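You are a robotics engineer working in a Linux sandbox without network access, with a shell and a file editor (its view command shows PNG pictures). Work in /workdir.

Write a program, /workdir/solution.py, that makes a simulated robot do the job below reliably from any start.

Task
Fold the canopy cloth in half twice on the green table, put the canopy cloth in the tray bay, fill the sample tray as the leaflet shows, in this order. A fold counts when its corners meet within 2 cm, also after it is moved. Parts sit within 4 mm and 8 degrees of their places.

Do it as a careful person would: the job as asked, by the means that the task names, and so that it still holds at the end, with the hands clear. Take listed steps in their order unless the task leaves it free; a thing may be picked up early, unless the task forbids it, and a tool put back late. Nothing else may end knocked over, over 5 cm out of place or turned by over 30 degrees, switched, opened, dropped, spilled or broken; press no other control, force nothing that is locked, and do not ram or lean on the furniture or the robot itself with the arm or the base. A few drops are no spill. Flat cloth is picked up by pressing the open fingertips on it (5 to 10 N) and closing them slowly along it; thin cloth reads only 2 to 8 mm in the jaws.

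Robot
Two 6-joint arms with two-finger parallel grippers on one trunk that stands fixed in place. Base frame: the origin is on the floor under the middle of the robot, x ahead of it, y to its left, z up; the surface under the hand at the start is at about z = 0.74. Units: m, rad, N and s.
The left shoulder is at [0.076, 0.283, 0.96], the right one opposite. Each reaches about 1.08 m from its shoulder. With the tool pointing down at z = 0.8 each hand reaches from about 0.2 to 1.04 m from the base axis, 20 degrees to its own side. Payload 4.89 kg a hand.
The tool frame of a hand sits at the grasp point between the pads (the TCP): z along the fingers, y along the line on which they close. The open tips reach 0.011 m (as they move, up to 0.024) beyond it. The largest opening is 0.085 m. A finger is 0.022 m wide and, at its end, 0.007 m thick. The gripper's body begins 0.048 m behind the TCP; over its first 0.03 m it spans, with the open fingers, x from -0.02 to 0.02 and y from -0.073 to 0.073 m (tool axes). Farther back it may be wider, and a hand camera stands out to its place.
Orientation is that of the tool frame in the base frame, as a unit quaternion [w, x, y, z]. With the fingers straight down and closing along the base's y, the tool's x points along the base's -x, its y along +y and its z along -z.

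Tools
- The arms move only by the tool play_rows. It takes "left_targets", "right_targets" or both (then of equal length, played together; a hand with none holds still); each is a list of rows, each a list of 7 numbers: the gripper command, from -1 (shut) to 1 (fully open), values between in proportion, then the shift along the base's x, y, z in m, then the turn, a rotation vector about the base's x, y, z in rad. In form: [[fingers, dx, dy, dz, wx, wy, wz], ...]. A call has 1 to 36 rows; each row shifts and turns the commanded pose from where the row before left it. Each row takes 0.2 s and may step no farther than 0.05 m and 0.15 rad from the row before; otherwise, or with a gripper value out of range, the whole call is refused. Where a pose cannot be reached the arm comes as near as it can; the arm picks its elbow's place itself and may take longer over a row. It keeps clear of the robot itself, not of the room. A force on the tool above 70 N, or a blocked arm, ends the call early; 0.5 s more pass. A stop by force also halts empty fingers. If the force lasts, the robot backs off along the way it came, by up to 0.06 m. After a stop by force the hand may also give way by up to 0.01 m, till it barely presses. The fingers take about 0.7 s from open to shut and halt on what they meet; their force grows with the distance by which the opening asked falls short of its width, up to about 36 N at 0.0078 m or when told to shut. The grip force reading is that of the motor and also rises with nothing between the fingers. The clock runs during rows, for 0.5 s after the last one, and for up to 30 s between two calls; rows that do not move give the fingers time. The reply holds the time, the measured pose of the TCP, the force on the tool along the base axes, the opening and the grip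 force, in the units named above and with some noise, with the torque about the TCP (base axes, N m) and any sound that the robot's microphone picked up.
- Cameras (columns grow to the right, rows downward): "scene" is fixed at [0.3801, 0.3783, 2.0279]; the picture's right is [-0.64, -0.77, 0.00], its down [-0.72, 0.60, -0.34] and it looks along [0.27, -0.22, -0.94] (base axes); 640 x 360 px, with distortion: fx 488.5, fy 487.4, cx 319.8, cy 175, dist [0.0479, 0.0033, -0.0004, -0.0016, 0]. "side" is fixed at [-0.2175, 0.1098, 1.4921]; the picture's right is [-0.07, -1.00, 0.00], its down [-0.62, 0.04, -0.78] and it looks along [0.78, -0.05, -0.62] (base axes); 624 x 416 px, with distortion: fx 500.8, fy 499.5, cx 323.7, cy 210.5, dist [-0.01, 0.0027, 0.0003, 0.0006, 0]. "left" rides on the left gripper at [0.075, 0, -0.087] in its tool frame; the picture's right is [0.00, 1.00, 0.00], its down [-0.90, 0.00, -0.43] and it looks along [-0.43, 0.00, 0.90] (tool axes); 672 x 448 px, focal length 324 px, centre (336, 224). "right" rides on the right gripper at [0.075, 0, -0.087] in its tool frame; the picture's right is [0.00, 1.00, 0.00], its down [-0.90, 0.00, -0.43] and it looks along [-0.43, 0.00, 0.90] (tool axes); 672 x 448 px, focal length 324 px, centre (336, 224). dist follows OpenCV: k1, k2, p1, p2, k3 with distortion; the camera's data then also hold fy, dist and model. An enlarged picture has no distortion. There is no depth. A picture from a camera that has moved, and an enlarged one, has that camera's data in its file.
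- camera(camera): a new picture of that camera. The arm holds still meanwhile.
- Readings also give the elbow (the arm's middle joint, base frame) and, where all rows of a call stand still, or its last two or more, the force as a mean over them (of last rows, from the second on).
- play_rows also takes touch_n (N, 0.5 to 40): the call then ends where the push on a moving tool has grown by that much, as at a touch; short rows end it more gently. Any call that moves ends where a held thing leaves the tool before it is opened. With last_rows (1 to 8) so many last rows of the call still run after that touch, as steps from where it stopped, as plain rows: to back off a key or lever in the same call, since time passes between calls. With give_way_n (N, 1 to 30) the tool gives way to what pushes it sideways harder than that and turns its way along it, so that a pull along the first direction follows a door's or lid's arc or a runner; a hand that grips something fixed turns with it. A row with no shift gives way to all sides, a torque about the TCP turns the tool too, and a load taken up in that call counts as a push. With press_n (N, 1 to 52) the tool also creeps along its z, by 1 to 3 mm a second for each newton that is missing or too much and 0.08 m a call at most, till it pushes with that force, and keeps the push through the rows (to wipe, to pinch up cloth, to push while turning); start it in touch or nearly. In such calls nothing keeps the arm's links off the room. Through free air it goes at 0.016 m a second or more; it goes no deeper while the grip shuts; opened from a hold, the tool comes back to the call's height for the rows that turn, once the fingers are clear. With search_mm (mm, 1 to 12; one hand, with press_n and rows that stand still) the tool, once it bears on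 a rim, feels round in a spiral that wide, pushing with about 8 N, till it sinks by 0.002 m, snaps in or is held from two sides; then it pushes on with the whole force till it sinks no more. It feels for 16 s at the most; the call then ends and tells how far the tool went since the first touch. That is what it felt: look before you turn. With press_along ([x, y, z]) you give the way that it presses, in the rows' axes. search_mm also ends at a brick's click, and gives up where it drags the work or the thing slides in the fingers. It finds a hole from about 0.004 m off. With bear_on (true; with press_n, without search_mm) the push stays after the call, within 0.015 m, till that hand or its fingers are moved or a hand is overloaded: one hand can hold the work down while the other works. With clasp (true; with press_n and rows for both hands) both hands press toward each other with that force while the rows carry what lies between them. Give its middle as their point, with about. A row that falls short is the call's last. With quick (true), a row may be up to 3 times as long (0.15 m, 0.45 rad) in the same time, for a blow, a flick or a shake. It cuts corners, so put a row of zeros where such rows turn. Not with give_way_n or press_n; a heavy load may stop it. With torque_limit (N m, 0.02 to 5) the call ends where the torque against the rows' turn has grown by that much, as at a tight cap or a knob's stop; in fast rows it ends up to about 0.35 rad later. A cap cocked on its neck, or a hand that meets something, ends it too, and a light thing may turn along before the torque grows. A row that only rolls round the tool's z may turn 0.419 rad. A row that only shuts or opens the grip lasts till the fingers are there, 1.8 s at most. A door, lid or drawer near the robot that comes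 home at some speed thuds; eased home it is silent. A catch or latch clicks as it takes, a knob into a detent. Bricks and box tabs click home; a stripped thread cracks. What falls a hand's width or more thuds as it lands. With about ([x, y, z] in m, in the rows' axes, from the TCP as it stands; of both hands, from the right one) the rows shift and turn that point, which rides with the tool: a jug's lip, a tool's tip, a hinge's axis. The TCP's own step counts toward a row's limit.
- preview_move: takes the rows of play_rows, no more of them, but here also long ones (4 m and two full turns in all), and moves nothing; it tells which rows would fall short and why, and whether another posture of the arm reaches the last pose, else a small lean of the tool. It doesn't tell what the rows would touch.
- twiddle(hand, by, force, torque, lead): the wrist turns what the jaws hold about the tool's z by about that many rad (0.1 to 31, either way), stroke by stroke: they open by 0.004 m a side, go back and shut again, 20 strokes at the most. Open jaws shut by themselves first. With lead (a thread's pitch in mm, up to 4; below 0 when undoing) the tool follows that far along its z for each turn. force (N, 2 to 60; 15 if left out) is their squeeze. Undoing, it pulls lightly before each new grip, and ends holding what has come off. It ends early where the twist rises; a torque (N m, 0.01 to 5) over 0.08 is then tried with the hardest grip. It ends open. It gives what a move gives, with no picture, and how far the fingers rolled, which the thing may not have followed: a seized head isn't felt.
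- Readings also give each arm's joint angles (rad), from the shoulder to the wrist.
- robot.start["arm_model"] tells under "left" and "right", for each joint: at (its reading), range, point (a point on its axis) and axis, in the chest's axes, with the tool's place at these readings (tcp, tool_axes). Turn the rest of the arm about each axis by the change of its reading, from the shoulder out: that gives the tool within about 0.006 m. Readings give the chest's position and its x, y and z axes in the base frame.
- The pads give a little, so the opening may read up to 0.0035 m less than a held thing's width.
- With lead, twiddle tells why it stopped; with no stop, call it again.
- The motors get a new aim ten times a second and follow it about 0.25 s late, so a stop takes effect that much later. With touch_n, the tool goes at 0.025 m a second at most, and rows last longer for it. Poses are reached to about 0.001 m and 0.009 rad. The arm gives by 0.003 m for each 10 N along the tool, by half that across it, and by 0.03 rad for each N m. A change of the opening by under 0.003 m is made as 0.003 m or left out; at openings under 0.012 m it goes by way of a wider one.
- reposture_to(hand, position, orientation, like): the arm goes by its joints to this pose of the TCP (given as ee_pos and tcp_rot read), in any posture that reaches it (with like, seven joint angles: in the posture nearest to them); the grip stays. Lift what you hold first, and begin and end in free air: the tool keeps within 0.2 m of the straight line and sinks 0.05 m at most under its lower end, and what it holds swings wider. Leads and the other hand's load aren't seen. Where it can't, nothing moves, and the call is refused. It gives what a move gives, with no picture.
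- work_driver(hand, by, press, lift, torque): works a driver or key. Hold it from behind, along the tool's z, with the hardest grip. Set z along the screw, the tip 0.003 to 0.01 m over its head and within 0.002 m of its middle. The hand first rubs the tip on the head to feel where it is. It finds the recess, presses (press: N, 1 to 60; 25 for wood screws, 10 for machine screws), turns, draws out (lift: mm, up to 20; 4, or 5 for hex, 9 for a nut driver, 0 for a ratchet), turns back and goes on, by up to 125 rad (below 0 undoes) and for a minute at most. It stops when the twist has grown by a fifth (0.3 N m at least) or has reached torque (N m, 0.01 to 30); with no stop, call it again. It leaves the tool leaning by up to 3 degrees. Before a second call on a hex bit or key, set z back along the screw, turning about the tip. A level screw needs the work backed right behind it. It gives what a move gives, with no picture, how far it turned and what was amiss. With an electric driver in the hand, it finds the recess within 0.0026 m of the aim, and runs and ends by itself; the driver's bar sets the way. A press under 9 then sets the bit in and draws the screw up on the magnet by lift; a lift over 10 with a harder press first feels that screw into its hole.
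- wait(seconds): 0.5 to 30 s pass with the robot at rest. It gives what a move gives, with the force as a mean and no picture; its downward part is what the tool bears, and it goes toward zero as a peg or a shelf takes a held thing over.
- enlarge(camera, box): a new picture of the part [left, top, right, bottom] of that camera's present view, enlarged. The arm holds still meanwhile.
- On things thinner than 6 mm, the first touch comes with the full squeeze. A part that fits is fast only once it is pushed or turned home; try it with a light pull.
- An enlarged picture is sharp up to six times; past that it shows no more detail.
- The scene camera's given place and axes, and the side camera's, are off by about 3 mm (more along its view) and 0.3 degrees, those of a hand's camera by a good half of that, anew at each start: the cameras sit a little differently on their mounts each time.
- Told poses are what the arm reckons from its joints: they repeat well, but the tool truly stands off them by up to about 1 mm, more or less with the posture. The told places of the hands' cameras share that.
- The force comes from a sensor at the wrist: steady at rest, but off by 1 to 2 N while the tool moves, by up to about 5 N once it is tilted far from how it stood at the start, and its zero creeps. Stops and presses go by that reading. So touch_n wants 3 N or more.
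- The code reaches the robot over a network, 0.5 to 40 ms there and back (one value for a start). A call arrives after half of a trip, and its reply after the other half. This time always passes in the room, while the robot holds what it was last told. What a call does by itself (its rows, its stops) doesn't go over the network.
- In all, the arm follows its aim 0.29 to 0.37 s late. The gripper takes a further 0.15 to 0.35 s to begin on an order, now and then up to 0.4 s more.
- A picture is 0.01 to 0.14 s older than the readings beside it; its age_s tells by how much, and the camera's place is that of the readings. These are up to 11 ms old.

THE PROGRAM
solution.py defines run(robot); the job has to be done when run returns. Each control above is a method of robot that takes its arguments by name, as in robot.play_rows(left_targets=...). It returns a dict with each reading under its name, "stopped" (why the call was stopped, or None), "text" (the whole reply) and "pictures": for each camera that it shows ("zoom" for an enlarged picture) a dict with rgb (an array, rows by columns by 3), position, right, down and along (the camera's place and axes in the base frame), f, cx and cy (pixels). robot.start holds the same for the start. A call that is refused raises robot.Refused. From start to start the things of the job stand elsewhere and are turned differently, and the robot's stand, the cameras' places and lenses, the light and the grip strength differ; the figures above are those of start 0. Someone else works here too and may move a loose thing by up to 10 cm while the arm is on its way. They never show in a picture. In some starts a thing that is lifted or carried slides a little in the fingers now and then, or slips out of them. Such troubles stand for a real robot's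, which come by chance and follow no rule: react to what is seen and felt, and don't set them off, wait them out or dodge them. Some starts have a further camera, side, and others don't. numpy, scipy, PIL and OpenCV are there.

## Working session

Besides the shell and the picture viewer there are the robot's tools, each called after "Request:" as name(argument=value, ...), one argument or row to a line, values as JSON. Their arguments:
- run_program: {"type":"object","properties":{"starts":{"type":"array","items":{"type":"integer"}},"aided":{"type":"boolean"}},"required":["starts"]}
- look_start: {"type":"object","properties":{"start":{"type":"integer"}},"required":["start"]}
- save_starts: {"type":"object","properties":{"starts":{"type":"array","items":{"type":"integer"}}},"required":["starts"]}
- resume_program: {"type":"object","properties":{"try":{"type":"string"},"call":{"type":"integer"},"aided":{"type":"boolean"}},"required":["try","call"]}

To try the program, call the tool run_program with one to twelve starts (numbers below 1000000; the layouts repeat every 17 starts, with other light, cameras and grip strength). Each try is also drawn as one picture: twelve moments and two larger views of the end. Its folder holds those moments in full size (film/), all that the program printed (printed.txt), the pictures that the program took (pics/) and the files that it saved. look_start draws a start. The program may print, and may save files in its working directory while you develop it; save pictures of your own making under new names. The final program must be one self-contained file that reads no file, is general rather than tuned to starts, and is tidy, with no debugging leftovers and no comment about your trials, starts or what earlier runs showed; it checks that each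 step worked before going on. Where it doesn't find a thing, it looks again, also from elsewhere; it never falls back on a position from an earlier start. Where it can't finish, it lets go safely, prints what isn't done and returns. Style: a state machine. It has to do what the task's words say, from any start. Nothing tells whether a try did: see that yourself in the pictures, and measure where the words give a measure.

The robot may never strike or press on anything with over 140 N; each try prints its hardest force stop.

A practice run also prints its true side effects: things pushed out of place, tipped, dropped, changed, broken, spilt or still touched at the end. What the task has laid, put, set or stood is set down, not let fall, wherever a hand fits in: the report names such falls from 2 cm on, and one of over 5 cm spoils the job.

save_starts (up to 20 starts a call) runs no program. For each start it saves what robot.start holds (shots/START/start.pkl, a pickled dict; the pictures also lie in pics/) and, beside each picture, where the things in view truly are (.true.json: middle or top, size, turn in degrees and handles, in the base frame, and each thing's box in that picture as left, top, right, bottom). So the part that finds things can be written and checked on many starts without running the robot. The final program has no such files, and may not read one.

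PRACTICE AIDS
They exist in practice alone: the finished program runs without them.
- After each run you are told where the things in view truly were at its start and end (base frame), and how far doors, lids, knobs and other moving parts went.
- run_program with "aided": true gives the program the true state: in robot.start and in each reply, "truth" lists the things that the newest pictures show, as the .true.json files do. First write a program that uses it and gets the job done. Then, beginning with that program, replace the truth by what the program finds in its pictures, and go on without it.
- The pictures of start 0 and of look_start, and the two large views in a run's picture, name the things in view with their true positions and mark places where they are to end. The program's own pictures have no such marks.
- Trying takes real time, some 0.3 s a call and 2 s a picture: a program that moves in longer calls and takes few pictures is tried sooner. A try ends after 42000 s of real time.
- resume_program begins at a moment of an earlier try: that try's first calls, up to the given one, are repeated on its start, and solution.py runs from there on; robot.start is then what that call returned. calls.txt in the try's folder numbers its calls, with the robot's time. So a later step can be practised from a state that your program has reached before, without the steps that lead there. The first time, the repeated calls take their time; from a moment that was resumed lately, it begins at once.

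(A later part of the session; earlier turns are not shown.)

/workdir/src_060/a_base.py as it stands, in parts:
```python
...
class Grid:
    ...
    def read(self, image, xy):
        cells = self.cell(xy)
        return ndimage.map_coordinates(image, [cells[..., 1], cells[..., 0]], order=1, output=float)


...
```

```bash
cd /workdir && cat src/c_sheet.py
```

```text
# ---------------------------------------------------------------- seeing the cloth

SIDE = 0.28
STRIPE_INSETS = (0.022, 0.033)
STRIPE_WIDTH = 0.012
STRIPE_PITCH = 0.056


def strip_end(view, frame, side):
    """The frame moved onto the cloth's far corner on that side (+1 is right), if the picture shows that near it."""
    edges = Edges.joined([Edges.line((0.0, -0.07), (0.0, -0.01), 0.003, 20), Edges.line((-0.01, 0.0), (-0.12, 0.0), 0.003, 30)])
    edges = Edges(edges.points * [side, 1, 1], edges.normals * [side, 1, 1])
    found, count = align(frame, view, [(edges, 1 - greenness(view.rgb), 0.3)], (0.025, 0.008), 0.003)
    return found if count >= 32 else frame


class Tip:
    """A point of the cloth's outline, its two edges, and how like one of its own corners it looks."""

    def __init__(self, xy, edges, likeness):
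        self.xy, self.edges, self.likeness = xy, edges, likeness
        self.inward = unit(edges[0] + edges[1])
        self.angle = float(np.arccos(np.clip(edges[0] @ edges[1], -1, 1)))


class Sheet:
    """The cloth as one picture shows it, mapped onto the table."""

    def __init__(self, view, centre, reach, tray, height=0.003):
        self.grid = Grid(np.asarray(centre[:2]) - reach, np.asarray(centre[:2]) + reach, 0.001)
        points = self.grid.points(height)
        self.rgb = view.sample(points)
        self.seen = ndimage.binary_erosion(view.shows(points)) & inside(points, TABLE + [0.0, 0.2])
        self.on_green = (points[..., 1] > FRONT + 0.003) & (tray.block().beside(points) > 0.008)
        red, green, blue = log_colours(self.rgb, 1.0).transpose(2, 0, 1)
        self.stripes = green - blue + 1.5 * (green - red)
        self.mask = self._cut_out(blue - green, blue - red)
        self.area = self.mask.sum() * self.grid.step ** 2
        self.found, self.open = self.area > 0.006, self.area > 0.84 * SIDE ** 2
        if self.found:
            rows, columns = np.nonzero(self.mask)
            self.middle = self.grid.place([columns.mean(), rows.mean()])
            self.whole = not (ndimage.binary_dilation(self.mask, iterations=3) & ~self.seen).any()
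            self.outline = self._trace()
            self.depth = cv2.distanceTransform(self.mask.astype(np.uint8), cv2.DIST_L2, 5) * self.grid.step

    def _cut_out(self, blueness, depth):
        if not self.seen.any():
            return self.seen
        table = self.seen & (blueness < np.percentile(blueness[self.seen], 10) + 0.08)
        blueness, depth = blueness - np.median(blueness[table]), depth - np.median(depth[table])
        sure = self.seen & (blueness > 0.55) & (depth > 0.5)
        likely = (sure | self.seen & self.on_green & (blueness > 0.4) & (depth > 0.22)).astype(np.uint8)
        labels, count = ndimage.label(cv2.morphologyEx(likely, cv2.MORPH_OPEN, np.ones((3, 3), np.uint8)))
        votes = np.bincount(labels[sure], minlength=count + 1)
        votes[0] = 0
        if votes.max() < 200:
            return np.zeros_like(sure)
        return ndimage.binary_fill_holes(labels == votes.argmax())

    def _trace(self):
        """The outline, counter-clockwise, a point to each millimetre."""
        contours, _ = cv2.findContours(self.mask.astype(np.uint8), cv2.RETR_EXTERNAL, cv2.CHAIN_APPROX_NONE)
        line = max(contours, key=len)
        line = line[::1 if cv2.contourArea(line, oriented=True) > 0 else -1, 0].astype(float)
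        line = ndimage.gaussian_filter1d(line, 1.0, axis=0, mode="wrap")
        along = np.concatenate([[0], np.cumsum(np.linalg.norm(np.diff(line, axis=0), axis=1))])
        marks = np.arange(0, along[-1], 1.0)
        return self.grid.place(np.stack([np.interp(marks, along, line[:, k]) for k in (0, 1)], -1))

    def covers(self, xy):
        return self.grid.read(self.mask.astype(np.float32), xy)

    def unmoved(self, view, nearest=FRONT):
        """Whether another picture shows hardly any of the table just within the outline, beyond that y."""
        inward = (np.roll(self.outline, -5, 0) - np.roll(self.outline, 5, 0)) @ [[0, 100], [-100, 0]]
        within = np.column_stack([self.outline + 0.01 * inward, np.full(len(inward), 0.004)])[None]
        seen = view.shows(within) & (self.outline[:, 1] > nearest)
        return (seen & (view.sample(within, greenness(view.rgb)) > 0.6)).sum() <= 0.12 * seen.sum()

    def corners(self):
        """Where four straight lines along its sides meet, counter-clockwise from the near left."""
        box = cv2.boxPoints(cv2.minAreaRect(self.outline.astype(np.float32))).astype(float)
        box = np.array(sorted(box, key=lambda corner: heading(corner - box.mean(0))))
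        for _ in range(2):
            lines = []
            for a, b in zip(box, np.roll(box, -1, 0)):
                along, off = turned(self.outline - a, -heading(b - a)).T
                near = (np.abs(along / norm(b - a) - 0.5) < 0.42) & (off < 0.045)
                if near.sum() < 20:
                    return box
                lines.append(cv2.fitLine(self.outline[near].astype(np.float32), cv2.DIST_L1, 0, 1e-4, 1e-3).ravel())
            normals = np.array([left_of(line[:2]) for line in lines])
            offsets = np.array([normal @ line[2:] for normal, line in zip(normals, lines)])
            box = np.array([np.linalg.lstsq(normals[[k - 1, k]], offsets[[k - 1, k]], rcond=None)[0] for k in range(4)])
        return box

    def sides(self):
        """The lengths of its near, right, far and left sides."""
        corners = self.corners()
        return np.linalg.norm(np.roll(corners, -1, 0) - corners, axis=1)

    def slant(self):
        """How far its sides are turned from those of the table."""
        a, b, c, d = self.corners()
        return heading(b + c - a - d + left_of(a + b - c - d))

    def measures(self, width, depth, slack):
        """Whether it is a rectangle of about this size."""
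        return np.abs(self.sides() - [width, depth, width, depth]).max() < slack and self.area > 0.85 * width * depth

    def bluntness(self, k):
        """How far the outline falls short of a sharp corner at k, as it does where the layers' corners don't meet."""
        near = turned(self.outline - self.corners()[k], -self.slant() - k * np.pi / 2)
        near = near[np.argsort(np.linalg.norm(near, axis=1))[:100]]
        return float(np.linalg.norm(near - near.min(0), axis=1).min())

    def notch(self, k):
        """How deep the outline is dented beside corner k, as it is where an edge has a pleat."""
        corners = self.corners()
        tip = (self.outline @ (corners[k] - corners[k - 2])).argmax()
        near = self.grid.cell(np.roll(self.outline, 70 - tip, 0)[:140]).astype(np.float32)
        hull = cv2.convexHull(near)
        return max(cv2.pointPolygonTest(hull, cell.tolist(), True) for cell in near) * self.grid.step

    def _beyond_stripe(self, a, b):
        """How far each point of the outline lies beyond the last stripe along the side from a to b."""
        along, steps = unit(b - a), np.arange(-0.02, 0.11, 0.001)
        marks = np.arange(0.0, norm(b - a), 0.002)
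        patch = a + marks[:, None, None] * along + steps[:, None] * left_of(along)
        stripes, within = self.grid.read(self.stripes, patch), self.grid.read(self.depth, patch) > 0.002
        ridges = (stripes[:, 11:-11] - np.maximum(stripes[:, 22:], stripes[:, :-22])) * (within[:, 22:] & within[:, :-22])
        waves = np.maximum(ridges, 0) ** 2 * np.interp(steps[11:-11], [0.04, 0.07], [1.0, 0.3])
        waves = ndimage.gaussian_filter1d(waves @ np.exp(2j * np.pi * (steps[11:-11] - 0.014) / STRIPE_PITCH), 4)
        turns = np.unwrap(np.angle(waves)) / (2 * np.pi)
        line = 0.014 + STRIPE_PITCH * (turns - np.round(np.median(turns)))
        return np.interp((self.outline - a) @ along, marks, line) - (self.outline - a) @ left_of(along)

    def _shortfalls(self):
        """The ways from each point of the outline to where the stripes put the near, right, far and left edges."""
        corners = self.corners()
        ends = list(zip(corners, np.roll(corners, -1, 0)))
        beyond = [self._beyond_stripe(a, b) for a, b in ends]
        margins = [np.percentile(np.sort(out)[-250:], 75) for out in beyond]

        def doubt(k):
            """How unlikely it is that side k has the narrow margin and the opposite side the wide one."""
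            missing = np.subtract(STRIPE_INSETS, [margins[k], margins[k - 2]])
            return np.sqrt(np.abs(missing) * np.where(missing < 0, 3, 1)).sum()

        return np.array([np.outer(np.maximum(STRIPE_INSETS[int(doubt(k) > doubt(k - 2))] - beyond[k], 0), left_of(unit(a - b)))
                         for k, (a, b) in enumerate(ends)])

    def lacks(self, k):
        """(point of the outline, way from it to the flat cloth's outline) at corner k, then along its two edges."""
        corners, ways = self.corners(), self._shortfalls()
        j = np.linalg.norm(ways[k] + ways[k - 1], axis=1).argmin()
        found = [(self.outline[j], ways[k, j] + ways[k - 1, j])]
        for share, (side, end) in itertools.product((0.1, 0.21, 0.32, 0.43), ((k, k - 3), (k - 1, k - 1))):
            j = np.linalg.norm(self.outline - corners[k] - share * (corners[end] - corners[k]), axis=1).argmin()
            found.append((self.outline[j], ways[side, j]))
        return found

    def flaws(self):
        """How far each corner falls short of that of the cloth laid flat."""
        ways = self._shortfalls()
        return np.linalg.norm(ways + np.roll(ways, 1, 0), axis=-1).min(1)

    def skew(self):
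        """By how much the diagonal from the near left corner is longer than the other."""
        a, b, c, d = (self.lacks(k)[0][0] for k in range(4))
        return norm(a - c) - norm(b - d)

    def stripe_offset(self, xy, way, band=0.01):
        """How far from xy, along way, the nearest stripe crosses."""
        steps = np.linspace(-STRIPE_PITCH, STRIPE_PITCH, 113)
        patch = xy + steps[:, None, None] * way + np.linspace(-band, band, 21)[None, :, None] * left_of(way)
        profile = self.grid.read(self.stripes, patch).mean(1) * np.hanning(len(steps))
        return float(np.angle(profile @ np.exp(2j * np.pi * steps / STRIPE_PITCH))) * STRIPE_PITCH / (2 * np.pi)

    def carried_to(self, other, turn):
        """The map of places on this sheet to those on the other, which is it after a slide and about this turn."""
        rows, columns = np.nonzero(self.mask[::6, ::6])
        spots = self.grid.place(6 * np.column_stack([columns, rows])) - self.middle
        turn = max(turn + np.radians(np.arange(-45, 46, 5)),
                   key=lambda t: other.covers(other.middle + turned(spots, t)).mean() - 0.03 * abs(t - turn))
        return lambda xy: other.middle + turned(xy - self.middle, turn)

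    def _angles(self, span):
        back, on = (np.roll(self.outline, k, 0) - self.outline for k in (span, -span))
        return np.arctan2(on[:, 0] * back[:, 1] - on[:, 1] * back[:, 0], (on * back).sum(1)) % (2 * np.pi)

    def tips(self):
        line = self.outline
        angle = np.minimum(self._angles(18), self._angles(45) + 0.1)
        sharpest = (angle == ndimage.minimum_filter1d(angle, 31, mode="wrap")) & (angle < 2.35)
        clear = ndimage.binary_erosion(self.seen, iterations=6).astype(np.float32)
        tips = []
        for k in np.nonzero(sharpest & (self.grid.read(clear, line) > 0.5))[0]:
            edges = [unit(line[(k + sense * 30) % len(line)] - line[(k + sense * 4) % len(line)]) for sense in (1, -1)]
            xy = line[k] - 0.001 * unit(edges[0] + edges[1])
            tips.append(Tip(xy, edges, self._corner_likeness(xy, edges)))
        return tips

    def _corner_likeness(self, xy, edges):
        """At its own corners, the cloth's first stripes cross at set distances from both edges."""
        steps = np.arange(0.004, 0.047, 0.002)
        patch = xy + steps[:, None, None] * edges[0] + steps[None, :, None] * edges[1]
        inside = self.covers(patch) > 0.5
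        if inside.mean() < 0.7:
            return 0.0
        seen = self.grid.read(self.stripes, patch)[inside]
        seen = unit(seen - seen.mean())
        insets = np.arange(0.014, 0.04, 0.0015)
        trust = np.exp(-0.5 * (np.abs(insets[:, None] + 0.001 - STRIPE_INSETS).min(1) / 0.007) ** 2)
        bands = np.clip((STRIPE_WIDTH / 2 - np.abs(steps - insets[:, None])) / 0.005 + 0.5, 0, 1)
        drawn = np.maximum(bands[:, None, :, None], bands[None, :, None, :])[:, :, inside]
        drawn = drawn - drawn.mean(-1, keepdims=True)
        match = drawn @ seen / (np.linalg.norm(drawn, axis=-1) + 1e-9)
        square = np.exp(-0.5 * (np.arcsin(np.clip(edges[0] @ edges[1], -1, 1)) / 0.45) ** 2)
        return float(max((match * trust * trust[:, None]).max(), 0) * square)
```

View /workdir/tmp/a.png

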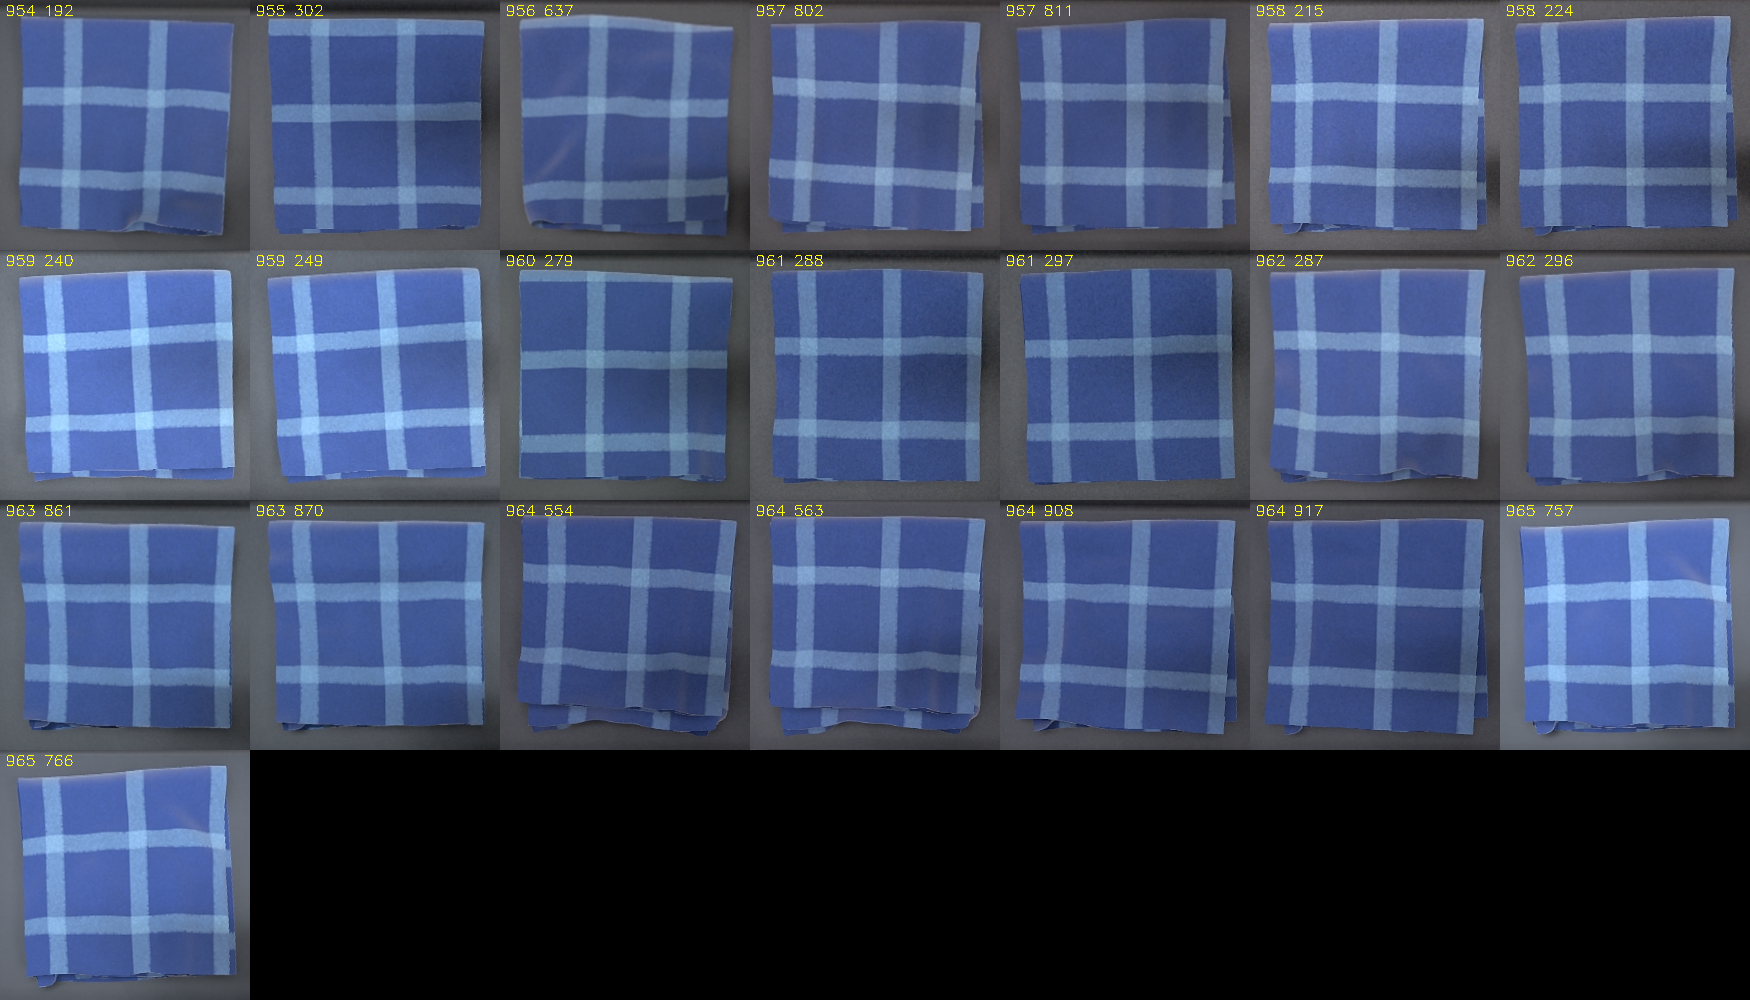

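```bash
cd /workdir && grep -n "^class \|    def " src/d_cloth.py | head -100
```

```text
9:class Pinch:
12:    def __init__(self, pose, steady=0.0, lay_yaw=None):
15:    def spot(self):
18:    def shut(self):
22:class ClothHands:
27:    def __init__(self, rig, tray):
30:    def right_edge(self):
34:    def level(self, hand, xy, yaw, opening=PINCH, shift=0.0, without=()):
47:    def across(self, hand, xy, way):
52:    def hover(self, hand, pose, height):
57:    def touch_down(self, poses):
62:    def work_jaws(self, grips, start, end, force):
75:    def approach(self, grips):
79:    def come_down(self, poses):
83:    def hold_down(self, hand):
86:    def gather(self, grips):
90:    def pinch(self, grips):
102:    def holds(self, hand):
105:    def holding(self, grips):
108:    def unpinch(self, grips, stroke=False):
121:    def rise(self, hands, height):
124:    def leave(self, hands):
130:    def slide(self, hand, sheet, opening, track):
136:        def footing(k):
154:class Smoother(ClothHands):
159:    def _pat(self, hand, spots, way, travel, floor=0.0):
173:    def _sweep(self, xy, way, first, last, lean, force):
189:    def _corner(sheet, k):
195:    def ease_out(self, sheet, k):
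202:    def stretch_out(self, sheet, k, span=0.05):
207:    def pat_out(self, sheet, k):
212:    def brush_out(self, sheet, k):
219:    def square_up(self, sheet, skew):
234:    def _pats(self, sheet, k):
240:    def pat_packet(self, sheet, k):
244:    def pat_in_bay(self, hand, sheet, k):
251:class Spreader(ClothHands):
261:    def __init__(self, rig, tray):
265:    def forget(self):
270:    def unfold(self, sheet):
276:    def peel_next(self, corners):
281:    def advance(self, sheet):
303:    def _recall(self, sheet):
318:    def _worth(self, tip):
324:    def _pairs(self, sheet):
342:    def _lay_spot(self, hand, yaw):
349:    def _lay_yaws(self, hand):
357:    def _grip(self, hand, sheet, tip, slant):
380:    def _grips(self, sheet, a, b):
387:    def _gap(self, grips):
397:    def _slack_span(poses):
401:    def _arrange(self, sheet, a, b):
405:        def excess(turn):
424:    def _paths(self, grips, span, way):
438:    def _carry(self, grips, span, way, **options):
443:    def _take(self, grips, tips):
473:    def _fetch(self, sheet):
502:    def _peel(self, hand, pose):
518:class Folder(ClothHands):
530:    def grips(self, sheet, share=0.5):
546:    def in_place(self, sheet):
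551:    def centre(self, sheet):
555:    def corner_height(self, sheet, k):
571:    def gather(self, grips):
574:    def fold(self, sheet, way, share=0.5):
600:    def _lay_poses(self, hand, x, way):
609:    def _centred(self, grip, sheet, view):
618:class Scooper(ClothHands):
629:    def __init__(self, rig, tray):
635:    def choose_place(self, x, depth):
645:    def _wanted_overhang(self):
649:    def goal(self):
652:    def overhang(self, sheet):
655:    def in_place(self, sheet):
659:    def swing(self, sheet, turn):
672:    def _resting(tip, yaw, lean, opening):
678:    def _work_upper_jaw(self, hand, tip, yaw, lean, openings):
686:    def _scoop(self, hand, x, sheet):
705:    def _carry(self, hand, poses, speed):
713:    def _let_go(self, hand):
721:    def fold_place(self):
726:    def fold(self, sheet):
736:        def over(back, z, lean, aside=0.0):
740:        def arc(degrees, slack):
753:    def carrier(self):
757:    def _lay_poses(self, hand, x, near, length):
769:    def stow(self, sheet):
```

```bash
cd /workdir && python - <<'E'
import glob,re
true={942:22,943:13,944:14,945:42,946:7,947:14,948:26,949:12,950:17,951:20.4,952:13,953:11}
for pat in ('055','056','059','060'):
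  for r in sorted(glob.glob('runs/%s_*'%pat)):
    t=open(r+'/printed.txt').read()
    i=t.rfind('fold_once');seg=t[max(0,i-62):].split('survey')[0].strip().replace('pat_packet','pp').replace('fold_again','F2').replace('fold_once','F1').replace('pat_in_bay','pb')
    seg=re.sub(r' 0\.\d\d(?= )','',seg)
    print(r[-3:],true.get(int(r[-3:]),''),seg[:200])
E
```

```text
918  ,2,5,12 b3 0.96/2,2,5,10 o3 0.97/2,2,5,11 h3=7.8(0) h1=2.5(0) F1 B1.4,6.8 e F2 F2 F2 F2 F2 F2 F2 F2 F2 F2 F2 F2 F2 F2 finish
Stopped, as the cloth could not be folded a second time. Not done: fold the
919  /5,1,4,5 c 0.94/4,3,4,5 SQ-5 0.97/5,2,3,5 h3=6.5(0) h1=3.4(0) F1 B5.3,2.5 e F2 pp B3.1 e stow B3.4
920  1 P2 0.95/29,4,4,4 e0 0.99/1,3,4,4 SQ5 1.01/1,3,4,3 h3=2.7(0) F1 B3.1,5.4 e F2 F2 F2 F2 F2 F2 F2 F2 F2 F2 F2 F2 F2 F2 finish
Stopped, as the cloth could not be folded a second time. Not done: fold the
921  5 e2 1.00/9,2,3,5 r0 1.01/5,2,1,5 SQ-5 1.02/5,2,2,5 h3=5.4(0) F1 B4.4,3.2 e F2 pp B3.5 e stow B3.1
922  P2 P2 1.00/2,2,1,1 SQ-7 1.01/2,2,2,2 h3=4.8(0) h1=2.7(0) F1 B3.8,2.2 e F2 pp B3.6 e stow pb B5.7
923  o2 0.98/3,1,6,3 SQ16 1.02/2,1,4,3 SQ5 1.02/2,1,5,2 h3=4.5(0) F1 B4.0,2.1 e F2 pp B4.4 e stow B3.7
924  ,5 r2 1.00/2,3,11,5 b2 0.99/3,3,8,4 o2 1.00/3,3,7,4 h3=3.9(0) F1 B0.8,4.2 e F2 pp B3.2 e stow B2.2
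925  o1 0.99/2,4,9,4 o2 0.99/3,4,9,4 SQ12 1.01/3,5,10,3 h3=3.1(0) F1 B3.3,4.9 e F2 pp B2.6 e stow pb B4.6
926  4 P2 1.00/3,7,4,2 e1 0.99/3,6,4,2 SQ-8 1.01/3,6,3,2 h3=5.5(0) F1 B4.6,1.6 e F2 pp B4.6 e stow B4.4
927  ,3 e0 1.00/6,2,3,4 SQ8 1.02/7,1,4,3 o0 1.01/7,1,3,3 h3=3.2(0) F1 B2.4,1.8 e F2 pp B2.7 e stow B3.4
928  ,3,3 b0 0.99/7,2,3,3 c 0.98/8,2,4,2 o0 0.98/7,1,4,3 h3=5.1(0) F1 B4.5,4.0 e F2 pp B3.3 e stow pb B3.4
929  o1 0.97/3,10,5,3 SQ17 0.99/3,9,5,3 SQ6 0.99/3,9,5,3 h3=2.0(0) F1 B4.8,6.9 e F2 pp B3.6 e stow pb B11.0
930  e0 0.96/6,3,3,5 SQ17 1.00/6,3,3,4 SQ8 1.00/4,3,3,4 h3=2.6(0) F1 B2.8,5.0 e F2 pp B2.4 e stow B4.6
931  1 0.97/3,7,4,4 SQ-20 0.99/2,6,3,4 SQ-6 0.99/2,6,3,4 h3=4.2(0) F1 B3.2,5.4 e F2 pp B3.3 e stow pb B5.2
932  h1=9.0(0) FLIP P2 0.99/4,3,9,2 e2 1.00/4,2,4,2 h3=5.3(0) F1 B2.7,1.5 e F2 pp B2.5 e stow pb B5.3
933  1 0.96/3,6,6,4 SQ-22 0.99/3,5,4,4 SQ-8 0.98/3,6,4,4 h3=3.5(0) F1 B2.7,6.5 e F2 pp B3.7 e stow pb B4.1
934  c 0.99/13,3,4,4 o0 0.99/11,2,4,4 SQ8 1.01/11,3,4,4 h3=2.4(0) F1 B1.9,1.6 e F2 pp B3.6 e stow pb B5.3
935  e2 0.98/6,1,3,4 SQ19 0.99/6,1,3,4 SQ5 1.00/6,2,3,4 h3=2.7(0) F1 B4.9,1.7 e F2 pp B5.1 e stow pb B6.4
936  2 s s P2 s P2 1.02/2,4,4,2 h3=4.3(0) F1 B4.2,1.5 e F2 pp B3.2 e stow B2.7
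937  h1=8.7(0) FLIP P2 0.98/8,4,5,3 e0 0.98/3,5,5,3 h3=3.7(0) F1 B4.8,4.3 e F2 pp B5.5 e stow pb B6.0
938  b1 1.00/4,12,4,4 o1 1.00/4,11,4,4 SQ7 1.01/4,11,5,3 h3=4.5(0) F1 B4.5,4.8 e F2 pp B4.1 e stow pb B6.4
939  ,3 r1 1.01/2,8,4,2 o1 1.00/2,8,4,2 SQ9 1.01/2,8,4,2 h3=4.2(0) F1 B1.8,5.0 e F2 pp B3.0 e stow pb B5.0
940  3 e0 1.00/7,2,2,3 o0 1.00/9,2,2,2 SQ12 0.99/8,2,2,3 h3=2.8(0) F1 B2.3,4.0 e F2 pp B3.4 e stow pb B6.4
941  ,5 e2 0.98/3,4,8,5 o2 0.98/2,4,9,5 SQ7 1.00/3,4,9,5 h3=2.5(0) F1 B4.7,8.0 e F2 pp B3.9 e stow pb B6.0
942 22 5,2,8,7 e2 0.96/4,2,3,6 SQ-8 0.98/4,1,3,6 h3=9.0(0) h1=1.5(0) F1 B3.1,5.4 e F2 pp B5.9 e stow pb B7.7
943 13 5 o0 1.00/7,3,3,5 SQ6 1.00/7,3,3,5 SQ5 1.00/7,3,3,5 h3=5.1(0) F1 B1.5,5.4 e F2 pp B4.5 e stow pb B8.8
944 14 /3,2,10,7 e3 0.99/3,1,9,7 o3 1.00/3,2,9,3 h3=9.2(0) h1=2.8(0) F1 B4.2,7.2 e F2 pp B2.2 e stow pb B6.7
945 42 0.94/3,8,4,3 SQ-26 1.01/3,7,4,3 SQ-13 0.99/4,6,4,3 h3=6.8(0) F1 B5.7,2.6 e F2 pp B5.3 e stow pb B7.2
946 7 o0 0.95/6,4,4,4 SQ11 1.00/8,3,3,4 SQ5 1.01/7,3,3,4 h3=2.4(0) F1 B4.4,3.6 e F2 pp B5.6 e stow pb B6.0
947 14 9 e3 0.96/2,4,3,7 o3 0.96/2,4,3,8 SQ-7 0.99/1,4,3,8 h3=4.0(0) F1 B7.7,7.2 e F2 pp B6.4 e stow B3.1
948 26 ,3,4,8 o3 1.00/2,3,5,6 SQ-12 1.00/1,3,3,4 h3=9.1(0) h1=2.1(0) F1 B3.9,2.1 e F2 pp B6.5 e stow pb B8.4
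949 12 0.88/1,0,2,4 s P2 1.01/2,7,5,3 e1 1.01/2,2,4,3 h3=1.8(0) F1 B2.0,1.7 e F2 pp B4.9 e stow pb B5.2
950 17 4,4,7,4 o2 0.96/4,4,5,4 SQ14 0.99/3,3,5,3 h3=6.6(0) h1=1.9(0) F1 B2.4,3.0 e F2 pp B5.7 e stow pb B7.9
951 20.4 r1 0.99/6,12,4,2 b1 0.98/6,12,4,3 o1 0.98/6,11,4,3 h3=7.2(0) F1 B3.1,5.8 e F2 pp B4.0 e stow pb B6.0
952 13 2 e1 0.93/8,4,3,3 o0 0.94/6,5,4,3 SQ-5 0.95/6,5,2,2 h3=4.6(0) F1 B3.8,3.0 e F2 pp B5.3 e stow pb B6.3
953 11 5.4(0) FLIP P2 0.99/6,2,6,4 SQ-14 1.00/4,2,4,4 h3=3.1(0) F1 B4.4,3.2 e F2 pp B3.1 e stow pb B4.0
954  s P2 1.01/3,3,0,3 SQ-9 1.02/2,3,0,3 h1=2.8(2) h3=3.6(3) F1 [5,9,284] B4.5,1.5 e [4,11,280] F2 [2,2,5] pp [2,2,5] B5.0 e [2,2,9] stow [1,1,4] B3.7
955  /1,1,7,4 e2 1.01/1,1,2,4 SQ6 1.03/1,0,1,3 h1=2.5(2) h3=1.3(1) F1 [3,5,287] B3.0,2.4 e [3,4,286] F2 [1,3,5] pp [1,2,5] B3.4 e [4,6,14] stow [5,5,14] B3.9
956  3,297] P2 0.99/3,2,4,6 SQ-17 0.99/2,2,4,5 h0=6.8(7) h2=3.7(1) F1 [7,8,284] B3.0,2.6 e [5,9,277] F2 [2,9,11] pp [1,8,11] B3.1 e [9,10,15] stow [2,12,16] B2.1
957  ,8 SQ14 0.99/4,4,6n,7 SQ14 0.99/4,4,7n,7 h1=0.9(1) h3=9.7(10) F1 [9,21,282] B1.6,2.5 e [8,22,284] F2 [8,11,20] pp [6,10,24] B6.4 e [6,17,28] stow [8,11,21] pb [7,11,22] B8.3
958  ,2,7 e1 0.99/8n,4,2,4 SQ-13 1.01/7n,3,2,4 h1=2.5(2) h3=0.4(1) F1 [3,7,285] B3.3,3.5 e [4,7,280] F2 [2,9,17] pp [1,8,13] B5.8 e [2,9,19] stow [2,8,12] pb [1,7,11] B6.0
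959  ,2,2,5 r0 0.97/13n,2,3,5 b0 0.98/7n,2,3,5 h1=1.4(1) h3=1.1(1) F1 [3,8,282] B2.8,3.4 e [4,11,280] F2 [2,3,9] pp [3,5,6] B4.0 e [5,8,17] stow [3,7,16] pb [2,2,10] B6.6
960  290] P2 0.97/5,2,5,5n SQ-11 0.98/2,2,3,7n h0=2.9(2) h2=1.4(1) F1 [4,9,288] B4.7,3.0 e [4,9,278] F2 [3,6,12] pp [2,3,13] B3.6 e [2,7,23] stow [3,7,17] B2.2
961  ,1,3,3 b0 1.00/12n,2,4,4 o0 1.00/9n,1,4,4 h1=1.5(1) h3=1.2(1) F1 [4,14,285] B2.0,1.4 e [4,19,286] F2 [4,7,15] pp [2,4,8] B2.6 e [1,5,14] stow [4,7,14] pb [4,5,9] B3.3
962  79,283] P2 0.96/3,2,17,6 e2 0.99/2,2,8n,4 h1=0.8(1) h3=1.0(1) F1 [5,19,283] B3.5,4.3 e [6,20,283] F2 [3,4,17] pp [2,3,5] B4.0 e [3,4,6] stow [2,7,16] pb [2,6,11] B6.7
963  10n,5 r2 0.98/2,4,8n,6 SQ10 1.00/2,3,6n,5 h1=5.7(5) h3=5.8(4) F1 [8,9,284] B1.8,4.0 e [7,12,284] F2 [5,8,17] pp [3,7,11] B2.7 e [6,8,17] stow [4,9,14] pb [5,7,12] B5.3
964  3,3,11,3 o2 0.98/4,2,11,3 c 0.97/4,3,11,3 h1=2.3(1) h3=7.4(7) F1 [6,12,285] B3.7,6.0 e [7,12,279] e [8,11,278] F2 [4,11,23] pp [7,12,16] B4.6 e [10,13,16] stow [11,13,18] pb [9,11,16] B7.4
965  ,2,5,5 e0 0.97/8n,3,5,5 SQ8 0.99/6n,2,5,4 h1=6.1(5) h3=1.5(1) F1 [6,7,280] B4.8,4.9 e [6,8,276] F2 [7,9,20] pp [5,8,16] B5.9 e [7,9,20] stow [6,8,13] pb [6,7,12] B8.0
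```

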